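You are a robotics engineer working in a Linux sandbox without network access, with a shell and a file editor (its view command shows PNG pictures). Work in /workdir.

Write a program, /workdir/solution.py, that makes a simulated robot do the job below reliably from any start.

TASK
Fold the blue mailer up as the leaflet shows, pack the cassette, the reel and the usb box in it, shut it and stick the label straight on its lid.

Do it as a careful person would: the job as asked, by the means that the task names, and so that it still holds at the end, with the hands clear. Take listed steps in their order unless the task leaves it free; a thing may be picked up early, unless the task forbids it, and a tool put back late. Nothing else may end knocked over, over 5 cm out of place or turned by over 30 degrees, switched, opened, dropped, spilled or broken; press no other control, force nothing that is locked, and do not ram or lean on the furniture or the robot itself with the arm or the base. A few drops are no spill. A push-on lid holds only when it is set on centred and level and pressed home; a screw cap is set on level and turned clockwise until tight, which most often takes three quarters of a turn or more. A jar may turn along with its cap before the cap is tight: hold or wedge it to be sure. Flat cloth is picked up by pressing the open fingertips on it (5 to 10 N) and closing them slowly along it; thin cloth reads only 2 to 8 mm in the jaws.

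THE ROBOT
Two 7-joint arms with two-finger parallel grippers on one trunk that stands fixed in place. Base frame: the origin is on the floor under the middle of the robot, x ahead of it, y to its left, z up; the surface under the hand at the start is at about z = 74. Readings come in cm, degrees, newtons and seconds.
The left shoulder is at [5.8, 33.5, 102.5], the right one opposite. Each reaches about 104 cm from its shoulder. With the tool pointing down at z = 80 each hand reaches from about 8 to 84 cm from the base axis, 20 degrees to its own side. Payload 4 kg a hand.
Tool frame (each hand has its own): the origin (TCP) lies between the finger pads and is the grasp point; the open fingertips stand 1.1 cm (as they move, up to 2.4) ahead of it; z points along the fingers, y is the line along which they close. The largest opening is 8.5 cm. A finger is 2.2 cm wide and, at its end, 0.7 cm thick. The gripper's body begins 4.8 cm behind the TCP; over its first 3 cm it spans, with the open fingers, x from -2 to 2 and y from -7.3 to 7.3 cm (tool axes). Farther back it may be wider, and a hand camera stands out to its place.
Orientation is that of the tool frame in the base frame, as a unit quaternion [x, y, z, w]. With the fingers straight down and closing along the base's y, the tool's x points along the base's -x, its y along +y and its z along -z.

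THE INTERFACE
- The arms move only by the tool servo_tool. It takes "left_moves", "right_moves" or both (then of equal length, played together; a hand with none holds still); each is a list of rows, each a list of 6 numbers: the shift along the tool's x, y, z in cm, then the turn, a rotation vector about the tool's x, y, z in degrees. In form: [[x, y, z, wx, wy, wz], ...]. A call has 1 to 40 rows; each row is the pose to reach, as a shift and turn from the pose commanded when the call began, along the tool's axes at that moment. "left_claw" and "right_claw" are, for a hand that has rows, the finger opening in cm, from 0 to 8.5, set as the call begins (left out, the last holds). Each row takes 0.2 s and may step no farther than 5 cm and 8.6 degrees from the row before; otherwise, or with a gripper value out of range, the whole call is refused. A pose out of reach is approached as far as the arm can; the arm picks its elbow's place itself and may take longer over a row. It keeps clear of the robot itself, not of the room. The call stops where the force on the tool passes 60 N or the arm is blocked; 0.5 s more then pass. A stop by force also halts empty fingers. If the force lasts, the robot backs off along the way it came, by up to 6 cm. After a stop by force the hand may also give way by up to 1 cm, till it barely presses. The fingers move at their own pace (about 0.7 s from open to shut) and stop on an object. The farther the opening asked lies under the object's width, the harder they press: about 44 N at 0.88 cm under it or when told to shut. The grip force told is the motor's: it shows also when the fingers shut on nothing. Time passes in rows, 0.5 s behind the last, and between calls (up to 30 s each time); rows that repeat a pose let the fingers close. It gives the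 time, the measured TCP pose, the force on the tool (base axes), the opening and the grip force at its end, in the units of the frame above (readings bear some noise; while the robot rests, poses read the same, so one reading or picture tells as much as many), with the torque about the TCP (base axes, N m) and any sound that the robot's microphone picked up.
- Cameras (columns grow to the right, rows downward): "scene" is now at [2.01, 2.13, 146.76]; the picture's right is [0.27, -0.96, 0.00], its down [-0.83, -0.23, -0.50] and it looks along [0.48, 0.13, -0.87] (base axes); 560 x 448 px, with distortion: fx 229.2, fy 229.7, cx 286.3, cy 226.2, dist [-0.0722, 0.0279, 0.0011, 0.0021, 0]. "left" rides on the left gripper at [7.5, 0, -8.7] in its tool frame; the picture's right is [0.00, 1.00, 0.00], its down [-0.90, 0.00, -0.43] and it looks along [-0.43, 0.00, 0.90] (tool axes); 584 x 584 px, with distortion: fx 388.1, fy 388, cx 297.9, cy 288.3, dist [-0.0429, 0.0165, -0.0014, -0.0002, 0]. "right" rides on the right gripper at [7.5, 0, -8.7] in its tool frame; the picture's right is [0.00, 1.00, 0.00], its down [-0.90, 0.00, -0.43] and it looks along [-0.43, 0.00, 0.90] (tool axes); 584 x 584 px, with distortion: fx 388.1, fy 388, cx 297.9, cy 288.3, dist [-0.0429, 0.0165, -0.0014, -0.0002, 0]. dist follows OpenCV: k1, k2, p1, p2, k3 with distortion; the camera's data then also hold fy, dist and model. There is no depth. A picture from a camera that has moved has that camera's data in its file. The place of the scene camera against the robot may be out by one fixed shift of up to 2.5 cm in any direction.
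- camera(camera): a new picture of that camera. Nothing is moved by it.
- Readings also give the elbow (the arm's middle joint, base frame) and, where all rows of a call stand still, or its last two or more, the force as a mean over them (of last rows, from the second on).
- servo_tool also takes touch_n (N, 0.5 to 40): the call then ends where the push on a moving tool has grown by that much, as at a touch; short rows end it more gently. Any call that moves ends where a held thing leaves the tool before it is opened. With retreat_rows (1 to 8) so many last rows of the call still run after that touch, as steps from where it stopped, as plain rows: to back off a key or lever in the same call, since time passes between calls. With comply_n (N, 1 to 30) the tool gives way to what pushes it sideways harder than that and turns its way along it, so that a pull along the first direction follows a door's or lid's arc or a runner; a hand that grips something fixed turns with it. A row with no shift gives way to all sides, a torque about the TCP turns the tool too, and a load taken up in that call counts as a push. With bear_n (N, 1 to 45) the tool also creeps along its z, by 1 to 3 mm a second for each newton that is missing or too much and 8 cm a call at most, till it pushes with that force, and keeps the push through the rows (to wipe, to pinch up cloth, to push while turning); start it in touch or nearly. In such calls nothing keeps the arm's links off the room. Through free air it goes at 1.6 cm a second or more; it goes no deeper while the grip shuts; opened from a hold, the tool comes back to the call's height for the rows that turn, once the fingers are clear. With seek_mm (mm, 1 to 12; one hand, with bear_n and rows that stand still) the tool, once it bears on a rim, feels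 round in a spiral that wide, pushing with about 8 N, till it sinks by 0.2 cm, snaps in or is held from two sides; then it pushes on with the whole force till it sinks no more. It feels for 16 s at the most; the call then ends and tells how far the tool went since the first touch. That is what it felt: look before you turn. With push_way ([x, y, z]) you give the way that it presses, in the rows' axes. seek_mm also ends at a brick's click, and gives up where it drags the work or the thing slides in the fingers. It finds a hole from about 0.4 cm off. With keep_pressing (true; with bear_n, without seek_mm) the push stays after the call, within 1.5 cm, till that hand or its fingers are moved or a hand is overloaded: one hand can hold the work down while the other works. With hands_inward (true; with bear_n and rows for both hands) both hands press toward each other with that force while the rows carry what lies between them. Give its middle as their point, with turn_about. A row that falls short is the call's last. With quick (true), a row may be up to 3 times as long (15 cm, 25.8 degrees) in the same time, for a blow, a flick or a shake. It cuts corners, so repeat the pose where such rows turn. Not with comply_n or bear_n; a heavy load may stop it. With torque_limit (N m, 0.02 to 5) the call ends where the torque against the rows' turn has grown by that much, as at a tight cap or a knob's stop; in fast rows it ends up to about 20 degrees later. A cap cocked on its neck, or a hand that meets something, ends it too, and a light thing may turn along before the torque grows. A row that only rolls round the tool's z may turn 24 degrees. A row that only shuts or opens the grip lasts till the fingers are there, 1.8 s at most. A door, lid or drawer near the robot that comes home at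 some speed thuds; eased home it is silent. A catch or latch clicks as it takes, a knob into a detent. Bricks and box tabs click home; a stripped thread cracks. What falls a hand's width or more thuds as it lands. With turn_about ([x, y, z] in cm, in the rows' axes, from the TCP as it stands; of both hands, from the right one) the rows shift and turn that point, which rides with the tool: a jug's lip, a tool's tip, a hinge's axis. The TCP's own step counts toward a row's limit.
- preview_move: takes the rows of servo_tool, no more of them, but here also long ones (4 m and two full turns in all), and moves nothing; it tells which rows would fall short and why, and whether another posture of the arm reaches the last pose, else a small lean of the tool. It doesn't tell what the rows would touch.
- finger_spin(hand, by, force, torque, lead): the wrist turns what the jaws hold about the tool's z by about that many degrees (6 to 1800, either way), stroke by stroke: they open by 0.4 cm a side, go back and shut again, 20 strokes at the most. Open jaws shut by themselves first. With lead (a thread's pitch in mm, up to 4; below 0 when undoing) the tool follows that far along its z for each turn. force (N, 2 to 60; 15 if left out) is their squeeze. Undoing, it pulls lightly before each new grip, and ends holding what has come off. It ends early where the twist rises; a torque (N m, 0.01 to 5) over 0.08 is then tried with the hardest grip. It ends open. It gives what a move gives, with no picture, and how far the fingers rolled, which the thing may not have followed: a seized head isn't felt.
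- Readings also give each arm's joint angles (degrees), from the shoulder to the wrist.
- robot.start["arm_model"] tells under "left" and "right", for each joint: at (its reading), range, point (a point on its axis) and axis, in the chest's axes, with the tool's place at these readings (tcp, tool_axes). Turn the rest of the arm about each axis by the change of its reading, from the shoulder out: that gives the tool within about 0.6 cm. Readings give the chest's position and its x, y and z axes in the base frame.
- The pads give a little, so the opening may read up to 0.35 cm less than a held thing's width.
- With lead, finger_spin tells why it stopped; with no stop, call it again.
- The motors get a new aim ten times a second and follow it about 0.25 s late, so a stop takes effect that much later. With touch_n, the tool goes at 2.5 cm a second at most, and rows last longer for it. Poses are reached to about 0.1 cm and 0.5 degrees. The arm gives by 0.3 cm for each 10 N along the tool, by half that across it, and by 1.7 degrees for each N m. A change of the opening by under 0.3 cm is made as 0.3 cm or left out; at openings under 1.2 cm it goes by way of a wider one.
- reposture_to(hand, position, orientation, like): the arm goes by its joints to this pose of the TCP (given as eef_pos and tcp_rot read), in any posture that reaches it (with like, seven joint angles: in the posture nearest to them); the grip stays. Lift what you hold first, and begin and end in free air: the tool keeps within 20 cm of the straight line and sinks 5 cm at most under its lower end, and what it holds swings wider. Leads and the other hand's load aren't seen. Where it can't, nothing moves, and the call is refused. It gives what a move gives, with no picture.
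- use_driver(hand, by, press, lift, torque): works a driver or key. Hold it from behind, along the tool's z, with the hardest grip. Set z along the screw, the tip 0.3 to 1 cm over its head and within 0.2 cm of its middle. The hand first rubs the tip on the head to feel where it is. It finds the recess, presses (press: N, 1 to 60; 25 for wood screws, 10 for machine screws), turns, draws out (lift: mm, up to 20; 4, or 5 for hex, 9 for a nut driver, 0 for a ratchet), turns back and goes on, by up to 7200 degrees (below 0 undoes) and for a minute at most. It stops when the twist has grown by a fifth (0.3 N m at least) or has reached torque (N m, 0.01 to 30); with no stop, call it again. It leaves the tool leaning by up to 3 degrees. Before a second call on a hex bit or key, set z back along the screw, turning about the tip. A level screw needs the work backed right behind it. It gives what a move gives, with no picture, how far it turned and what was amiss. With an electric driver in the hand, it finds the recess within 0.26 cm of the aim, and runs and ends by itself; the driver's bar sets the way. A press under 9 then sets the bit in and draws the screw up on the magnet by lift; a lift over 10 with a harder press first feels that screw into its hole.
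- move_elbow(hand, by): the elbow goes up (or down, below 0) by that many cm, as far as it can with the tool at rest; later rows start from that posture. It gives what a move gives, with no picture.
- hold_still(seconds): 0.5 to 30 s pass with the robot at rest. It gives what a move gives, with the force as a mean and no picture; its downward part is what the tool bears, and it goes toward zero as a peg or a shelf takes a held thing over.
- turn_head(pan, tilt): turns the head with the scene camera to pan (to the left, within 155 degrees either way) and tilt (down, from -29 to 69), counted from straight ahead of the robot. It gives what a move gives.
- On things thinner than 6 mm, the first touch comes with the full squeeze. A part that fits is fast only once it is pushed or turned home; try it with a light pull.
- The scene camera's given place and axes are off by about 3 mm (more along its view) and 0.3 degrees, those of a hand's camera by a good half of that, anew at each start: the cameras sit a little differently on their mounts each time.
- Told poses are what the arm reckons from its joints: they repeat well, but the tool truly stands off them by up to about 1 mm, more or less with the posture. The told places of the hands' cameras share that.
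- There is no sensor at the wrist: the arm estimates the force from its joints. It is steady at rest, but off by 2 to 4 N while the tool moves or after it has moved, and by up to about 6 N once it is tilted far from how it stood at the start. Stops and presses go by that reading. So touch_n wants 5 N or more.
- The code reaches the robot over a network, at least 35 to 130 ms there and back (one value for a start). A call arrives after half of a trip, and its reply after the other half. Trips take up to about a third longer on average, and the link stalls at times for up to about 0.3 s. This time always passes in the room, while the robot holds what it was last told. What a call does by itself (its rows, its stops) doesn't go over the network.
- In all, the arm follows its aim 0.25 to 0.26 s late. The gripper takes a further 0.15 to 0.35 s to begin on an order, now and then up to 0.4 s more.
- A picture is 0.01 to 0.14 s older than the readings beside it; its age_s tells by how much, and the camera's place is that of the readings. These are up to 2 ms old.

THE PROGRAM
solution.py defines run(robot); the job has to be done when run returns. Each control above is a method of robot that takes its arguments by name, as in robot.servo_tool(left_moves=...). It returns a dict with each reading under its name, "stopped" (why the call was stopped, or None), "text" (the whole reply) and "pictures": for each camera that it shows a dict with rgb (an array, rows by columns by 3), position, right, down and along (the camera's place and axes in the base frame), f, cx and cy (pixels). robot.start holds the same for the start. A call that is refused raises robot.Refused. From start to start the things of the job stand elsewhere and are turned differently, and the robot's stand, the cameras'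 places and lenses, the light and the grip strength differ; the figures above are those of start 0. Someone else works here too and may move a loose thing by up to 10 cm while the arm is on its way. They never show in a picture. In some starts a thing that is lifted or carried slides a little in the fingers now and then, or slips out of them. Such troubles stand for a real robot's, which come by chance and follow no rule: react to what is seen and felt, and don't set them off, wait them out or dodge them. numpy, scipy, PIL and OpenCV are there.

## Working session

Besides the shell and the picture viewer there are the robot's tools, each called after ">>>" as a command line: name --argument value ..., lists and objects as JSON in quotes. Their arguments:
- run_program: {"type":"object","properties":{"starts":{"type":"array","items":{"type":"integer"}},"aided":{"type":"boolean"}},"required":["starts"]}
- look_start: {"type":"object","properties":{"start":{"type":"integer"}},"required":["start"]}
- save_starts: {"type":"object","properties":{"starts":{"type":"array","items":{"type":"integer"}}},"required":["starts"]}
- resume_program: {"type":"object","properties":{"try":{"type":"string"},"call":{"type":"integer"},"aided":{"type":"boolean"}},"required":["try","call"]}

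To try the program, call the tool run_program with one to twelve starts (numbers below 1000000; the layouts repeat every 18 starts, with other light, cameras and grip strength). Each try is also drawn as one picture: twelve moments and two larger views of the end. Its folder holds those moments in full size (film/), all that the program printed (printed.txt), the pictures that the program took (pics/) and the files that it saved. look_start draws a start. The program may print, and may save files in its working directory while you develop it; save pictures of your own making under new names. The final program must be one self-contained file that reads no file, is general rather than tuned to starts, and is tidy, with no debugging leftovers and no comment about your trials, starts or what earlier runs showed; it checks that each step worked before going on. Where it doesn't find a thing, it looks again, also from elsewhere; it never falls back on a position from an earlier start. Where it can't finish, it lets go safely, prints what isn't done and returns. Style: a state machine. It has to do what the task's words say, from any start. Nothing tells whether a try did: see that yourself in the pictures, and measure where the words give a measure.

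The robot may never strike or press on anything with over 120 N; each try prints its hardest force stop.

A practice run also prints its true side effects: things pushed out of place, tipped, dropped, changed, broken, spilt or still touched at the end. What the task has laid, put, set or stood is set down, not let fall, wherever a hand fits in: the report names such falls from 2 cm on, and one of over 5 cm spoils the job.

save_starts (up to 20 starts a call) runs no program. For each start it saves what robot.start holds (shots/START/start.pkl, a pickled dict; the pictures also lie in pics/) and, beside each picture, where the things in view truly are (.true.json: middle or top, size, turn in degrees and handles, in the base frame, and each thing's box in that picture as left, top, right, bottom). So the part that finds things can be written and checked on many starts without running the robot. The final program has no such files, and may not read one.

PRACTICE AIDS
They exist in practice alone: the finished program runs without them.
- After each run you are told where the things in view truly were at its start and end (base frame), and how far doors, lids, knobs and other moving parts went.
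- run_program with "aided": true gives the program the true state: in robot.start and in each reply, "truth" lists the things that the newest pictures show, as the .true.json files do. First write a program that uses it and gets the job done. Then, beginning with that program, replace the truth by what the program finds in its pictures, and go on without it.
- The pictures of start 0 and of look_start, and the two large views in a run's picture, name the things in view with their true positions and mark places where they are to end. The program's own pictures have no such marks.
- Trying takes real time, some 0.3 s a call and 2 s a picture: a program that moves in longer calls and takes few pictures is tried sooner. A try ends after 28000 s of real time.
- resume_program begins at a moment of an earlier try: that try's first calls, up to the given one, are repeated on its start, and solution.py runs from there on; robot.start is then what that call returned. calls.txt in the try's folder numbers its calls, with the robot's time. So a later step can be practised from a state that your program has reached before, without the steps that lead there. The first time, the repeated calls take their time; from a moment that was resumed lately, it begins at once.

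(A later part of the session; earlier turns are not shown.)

View /workdir/pics/s.png

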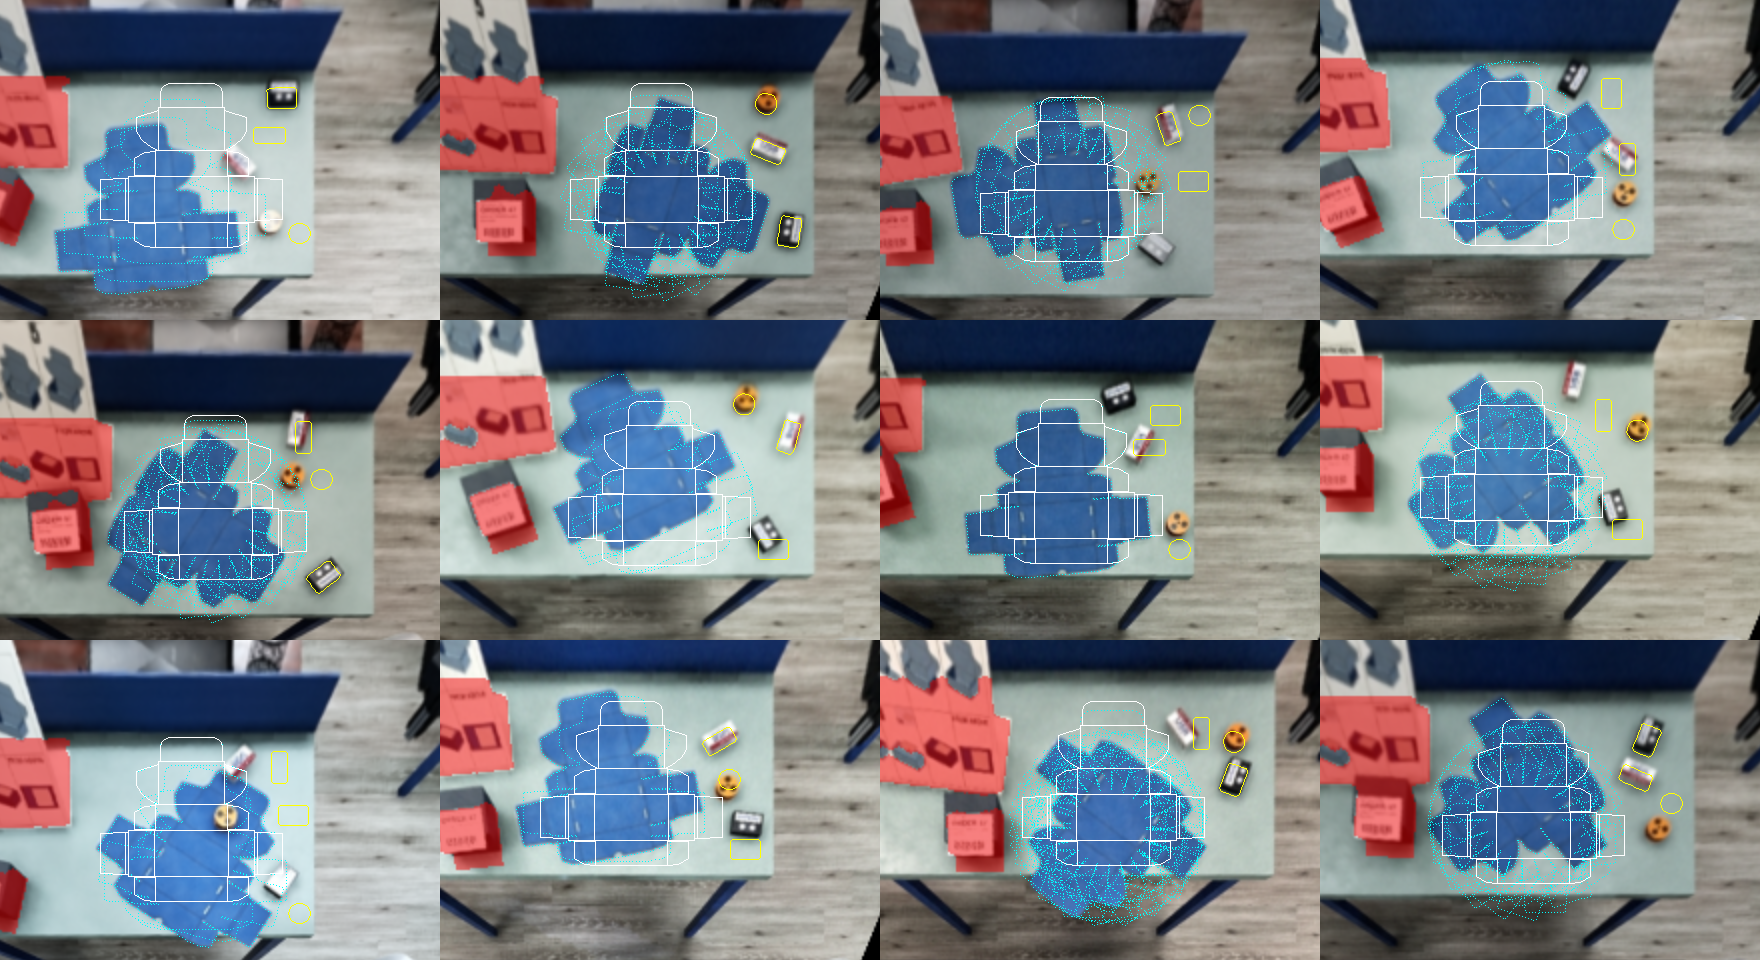

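```bash
cd /workdir; head -3 runs/045_start18/printed.txt; head -3 runs/045_start19/printed.txt; cat runs/042_start6/printed.txt | cut -c1-150 | head -40; grep -h -E "lift|under|pry|front 50|free|released|over|dwelt" runs/03[0-7]_start6/printed.txt | cut -c1-130 | tail -30
```

```text
[-10.3, 31.8, -46.2, 83.2, 23.2, 74.8, 142.5]
[-15.9, 7.5, -18.1, 92.6, 2.4, 80.1, 127.6] [-31.8, 9.3, -37.1, 92.0, 5.5, 80.5, 124.0]
left 180 None [3.5, 11.5, -35.1, 108.5, 6.7, 53.9, 138.8]
[-52.1, 43.5, -83.2, 88.4, 43.2, 86.4, -31.6]
[12.2, 6.7, 14.0, 93.3, -1.4, 80.3, 132.0] [-52.3, 45.3, -107.3, 91.5, 44.0, 101.0, 78.4]
left 180 None [46.9, 32.6, -5.4, 73.8, 4.2, 65.1, 127.3]
475 above: LW=102 lid=-9 RW=102 tuck=63 | 45.8,1.0,-83.1 t0 | lF[-2,0,3]L[-2,-2,0] rF[1,0,0]L[0,1,-1] 
476 press 3: back=91 LW=102 lid=-9 RW=102 tuck=70 | 45.8,1.0,-83.0 t0 | lF[0,0,2]L[-3,-1,0] rF[1,0,0]L[0,1,-1] 
477 press 2: back=91 LW=102 lid=-9 RW=102 tuck=80 | 45.8,1.0,-83.0 t0 | lF[0,-1,5]L[-3,-2,1] rF[1,0,0]L[0,1,-1] 
478 press 1: back=91 LW=102 lid=-8 RW=102 tuck=92 | 45.8,1.0,-83.0 t0 | lF[0,-1,5]L[-4,0,1] rF[1,0,0]L[0,1,-1] 
479 press 0: back=91 LW=102 lid=-8 RW=102 tuck=105 | 45.8,1.0,-83.0 t0 | lF[0,0,6]L[-4,0,0] rF[1,0,0]L[0,1,-1] 
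480 lid -4: back=91 LW=102 RW=102 tuck=104 | 45.8,1.0,-83.0 t0 | lF[0,0,3]L[-4,0,1] rF[1,0,0]L[0,1,-1] 
481 lid 5: back=91 front=90 LW=102 lid=9 RW=102 tuck=103 | 45.8,1.0,-82.9 t0 | lF[0,1,5]L[-5,0,2] rF[1,0,0]L[0,1,-1] 
482 lid 15: back=91 front=90 LW=102 lid=18 RW=102 tuck=102 | 45.8,1.0,-82.9 t0 | lF[2,0,3]L[-5,0,2] rF[1,0,0]L[0,1,-1] 
483 lid 25: back=91 front=90 LW=102 lid=26 RW=102 tuck=103 | 45.8,1.0,-82.9 t0 | lF[0,3,2]L[-4,0,2] rF[1,0,0]L[0,1,-1] 
484 lid 35: back=91 front=90 LW=102 lid=35 RW=102 tuck=102 | 45.8,1.0,-82.9 t0 | lF[-1,-1,4]L[-6,1,4] rF[1,0,0]L[0,1,-1] 
494 stop set: back=91 front=90 LW=102 lid=36 RW=102 tuck=102 | 45.8,1.0,-83.2 t0 | lF[0,-1,3]L[-5,1,4] rF[1,-1,0]L[2,0,-2] 
495 lid 45: back=91 front=90 LW=102 lid=46 RW=102 tuck=109 | 45.9,1.0,-83.2 t0 | lF[-2,1,6]L[-6,0,4] rF[2,-2,1]L[3,0,-2] 
496 lid 53: back=91 front=90 LW=102 lid=54 RW=102 tuck=115 | 45.9,1.0,-82.9 t0 | lF[-3,1,5]L[-7,0,4] rF[2,-1,0]L[3,0,-2] 
496 lid 58: back=91 front=90 LW=102 lid=58 RW=102 tuck=115 | 45.9,1.0,-82.9 t0 | lF[-3,-1,6]L[-7,0,5] rF[3,-2,0]L[3,0,-2] 
498 lid 62: back=91 front=90 LW=102 lid=62 RW=102 tuck=114 | 45.9,1.0,-82.9 t0 | lF[-4,-2,7]L[-8,0,4] rF[3,-1,0]L[3,0,-2] 
498 lid 66: back=91 front=90 LW=102 lid=66 RW=102 tuck=114 | 45.9,1.0,-82.9 t0 | lF[-6,2,7]L[-7,0,5] rF[3,-1,0]L[3,0,-2] 
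500 wide: back=91 front=90 LW=102 lid=63 RW=102 tuck=106 | 44.9,1.0,-83.7 t0 | lF[-1,2,1]L[-3,1,0] rF[0,-2,0]L[2,0,-2] 
501 lid 72: back=91 front=89 LW=102 lid=68 RW=102 tuck=104 | 44.8,0.9,-84.0 t0 | lF[-1,2,4]L[-4,0,3] rF[0,-2,0]L[2,0,-2] 
502 lid 80: back=91 front=89 LW=102 lid=77 RW=102 tuck=100 | 44.7,0.9,-83.9 t0 | lF[0,2,3]L[-5,0,4] rF[0,-2,-1]L[2,0,-2] 
503 lid 86: back=91 front=89 LW=102 lid=85 RW=102 tuck=94 | 44.7,0.9,-83.9 t0 | lF[-1,-2,3]L[-4,0,1] rF[1,-3,0]L[2,1,-2] 
504 lid 90: back=91 front=89 LW=102 lid=89 RW=102 tuck=90 | 44.7,0.9,-83.9 t0 | lF[0,-1,5]L[-5,0,2] rF[1,-3,0]L[2,0,-2] 
505 lid 92: back=91 front=89 LW=102 lid=91 RW=102 tuck=88 | 44.7,0.9,-83.9 t0 | lF[0,1,5]L[-4,0,3] rF[1,-3,0]L[2,0,-2] 
506 pressed: back=91 front=89 LW=102 lid=91 RW=102 tuck=88 | 44.7,0.9,-83.9 t0 | lF[1,0,11]L[-2,-1,10] rF[1,-3,0]L[2,0,-2] 
512 dwelt: back=91 front=89 LW=102 lid=91 RW=102 tuck=88 | 44.7,0.9,-83.9 t0 | lF[1,0,11]L[-2,0,10] rF[1,-3,0]L[2,0,-2] 
513 off: back=91 front=89 LW=102 lid=91 RW=102 tuck=88 | 44.6,0.9,-83.7 t0 | lF[0,3,-1]L[-4,1,1] rF[1,-3,0]L[2,0,-2] 
515 off: back=91 LW=102 lid=91 RW=102 | 44.6,1.0,-83.8 t0 | lF[0,0,0]L[-2,0,2] rF[0,-4,-1]L[2,1,-2] 
527 dwelt: LW=102 lid=91 RW=102 | 44.6,0.9,-83.9 t0 | lF[0,0,1]L[-2,-1,2] rF[1,-1,1]L[1,2,-1] 
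102 dwelt: back=91 front=89 LBE=-42 LFE=-44 lid=-21 RBE=-42 RFE=152 | 45.7,0.6,-85.3 t0 | lF[4,4,19]L[5,4,22] rF[1,0,1]L[0,-1,2] 
104 released: back=91 front=82 LBE=-42 LFE=-44 lid=-21 RBE=-42 RFE=85 | 45.7,0.6,-85.3 t0 | lF[4,4,20]L[4,4,22] rF[-1,1,2]L[-1,1,1
116 dwelt: back=84 front=82 LBE=-42 LFE=-44 lid=-21 RBE=150 RFE=89 | 45.6,0.6,-85.5 t0 | lF[4,4,20]L[4,3,21] rF[-1,-1,0]L[0,-1,0] 
118 released: back=84 front=82 LBE=-42 LFE=-44 lid=-21 RBE=87 RFE=71 | 45.6,0.6,-85.8 t0 | lF[3,4,20]L[3,3,22] rF[0,0,0]L[0,-1,0] 
136 dwelt: back=84 front=89 LBE=-42 LFE=157 lid=-21 RBE=87 RFE=71 | 45.6,0.6,-86.1 t0 | lF[2,2,0]L[0,0,3] rF[4,-2,21]L[1,-2,19] 
139 released: back=84 front=81 LBE=-42 LFE=87 lid=-21 RBE=87 RFE=71 | 45.6,0.5,-86.2 t0 | lF[-2,0,0]L[2,-2,6] rF[4,-3,21]L[1,-2,19
150 dwelt: back=79 front=81 LBE=154 LFE=91 lid=-21 RBE=87 RFE=71 | 45.6,0.6,-86.2 t0 | lF[0,-1,1]L[3,0,1] rF[3,-2,21]L[1,-2,19] 
152 released: back=79 front=80 LBE=90 LFE=89 lid=-21 RBE=87 RFE=71 | 45.6,0.6,-86.2 t0 | lF[1,1,1]L[3,0,5] rF[3,-2,22]L[1,-2,19] 
160 pry: back=79 front=80 LBE=90 LFE=89 lid=-21 RBE=87 RFE=71 | 45.6,0.4,-86.0 t0 | lF[-2,12,1]L[-1,10,7] rF[3,-4,22]L[0,-3,19] 
163 lifted: back=79 front=80 LBE=90 LFE=89 lid=-21 RBE=87 RFE=71 | 45.6,0.4,-86.0 t0 | lF[-2,0,-1]L[3,-1,4] rF[3,-4,22]L[0,-3,19] 
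164 free: back=79 front=80 LBE=90 LFE=89 lid=-21 RBE=87 RFE=71 | 45.6,0.4,-86.0 t0 | lF[0,0,-1]L[2,-1,6] rF[3,-4,22]L[0,-3,19] 
168 under: back=79 front=80 LBE=90 LFE=89 lid=-21 RBE=87 RFE=71 | 45.6,0.4,-86.0 t0 | lF[0,3,-1]L[0,1,6] rF[2,-4,22]L[0,-3,19] 
173 free: back=79 front=80 LBE=90 LFE=89 lid=-21 RBE=87 RFE=71 | 45.6,0.4,-86.0 t0 | lF[0,2,-1]L[3,0,7] rF[3,-4,22]L[1,-2,19] 
167 back free: back=92 front=86 LBE=89 LFE=92 lid=-8 RBE=87 RFE=93 RT=1 | 46.0,0.7,-82.7 t0 | lF[0,1,1]L[2,-3,-1] rF[2,0,16]L[2,0,
174 front free: back=92 front=92 LBE=89 LFE=92 lid=-8 RBE=87 RFE=93 RT=1 | 45.9,0.7,-82.6 t0 | lF[-1,1,0]L[3,-3,0] rF[1,0,16]L[2,0
181 pry: back=92 front=92 LBE=89 lid=-8 RBE=87 RFE=93 | 45.9,0.7,-82.8 t0 | lF[-2,13,6]L[-2,13,4] rF[2,-1,17]L[1,0,17] 
184 lifted: back=92 front=92 LBE=89 LI=38 LT=17 lid=-8 RBE=87 RFE=93 | 46.0,0.6,-82.5 t0 | lF[-1,6,1]L[-1,4,0] rF[1,-3,17]L[1,-2,1
185 free: back=92 front=92 LBE=89 LFE=92 LI=15 LT=4 lid=-8 RBE=87 RFE=93 | 46.0,0.6,-82.5 t0 | lF[-1,-1,-1]L[0,0,-1] rF[1,-3,17]L[
189 under: back=92 front=92 LBE=89 LI=16 LO=1 LT=5 lid=-8 RBE=87 RFE=93 | 46.0,0.5,-82.5 t0 | lF[1,3,0]L[-1,1,-3] rF[2,-3,17]L[1,-
194 free: back=92 front=92 LBE=89 LFE=92 LI=16 LT=5 lid=-8 RBE=87 RFE=93 | 46.0,0.1,-82.3 t0 | lF[0,1,0]L[0,1,0] rF[3,-4,16]L[1,-2
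234 dwelt: back=91 front=91 LFE=90 LI=107 LO=90 LT=70 lid=-10 RBE=86 RFE=93 RW=1 | 46.3,0.8,-83.6 t0 | lF[-6,3,36]L[-8,6,37] rF[0,
228 dwelt: back=91 front=91 LBE=90 LFE=90 LI=107 LO=90 LT=69 lid=-10 RFE=92 RW=1 | 45.9,0.5,-82.8 t0 | lF[-6,3,32]L[-11,4,33] rF[1
250 dwelt: back=91 front=91 LBE=90 LFE=90 LI=86 LO=90 LT=94 lid=-10 RFE=92 RW=1 | 46.0,0.4,-83.1 t0 | lF[-8,3,45]L[-10,5,45] rF[1,
263 dwelt: back=91 LBE=90 LFE=90 LI=86 LO=90 LT=93 lid=-10 RFE=92 RW=1 tuck=1 | 46.0,0.5,-83.0 t0 | lF[0,-2,1]L[-1,2,3] rF[2,0,2]L
275 pry: back=91 front=91 LBE=90 LFE=90 LI=86 LO=90 LT=93 RFE=92 RT=1 | 45.9,0.6,-83.2 t0 | lF[-2,0,20]L[0,2,19] rF[1,-9,5]L[0,-10
278 lifted: back=91 front=91 LBE=90 LFE=90 LI=86 LO=90 LT=93 RFE=92 RI=39 RT=17 | 45.9,0.8,-83.2 t0 | lF[-2,2,20]L[-1,4,20] rF[2,-
279 free: back=91 front=91 LBE=90 LFE=90 LI=86 LO=90 LT=93 lid=-10 RBE=86 RFE=92 RI=16 | 45.9,0.8,-83.3 t0 | lF[-2,2,20]L[-1,4,20]
283 under: back=91 front=91 LBE=90 LFE=90 LI=86 LO=90 LT=93 RFE=92 RI=17 RO=1 RT=4 | 45.9,0.8,-83.2 t0 | lF[-2,2,20]L[-1,4,20] rF[
290 free: back=91 front=91 LBE=90 LFE=90 LI=86 LO=90 LT=93 lid=-10 RFE=92 RI=17 RT=4 | 45.9,1.1,-83.3 t0 | lF[-2,2,20]L[-1,4,20] r
```

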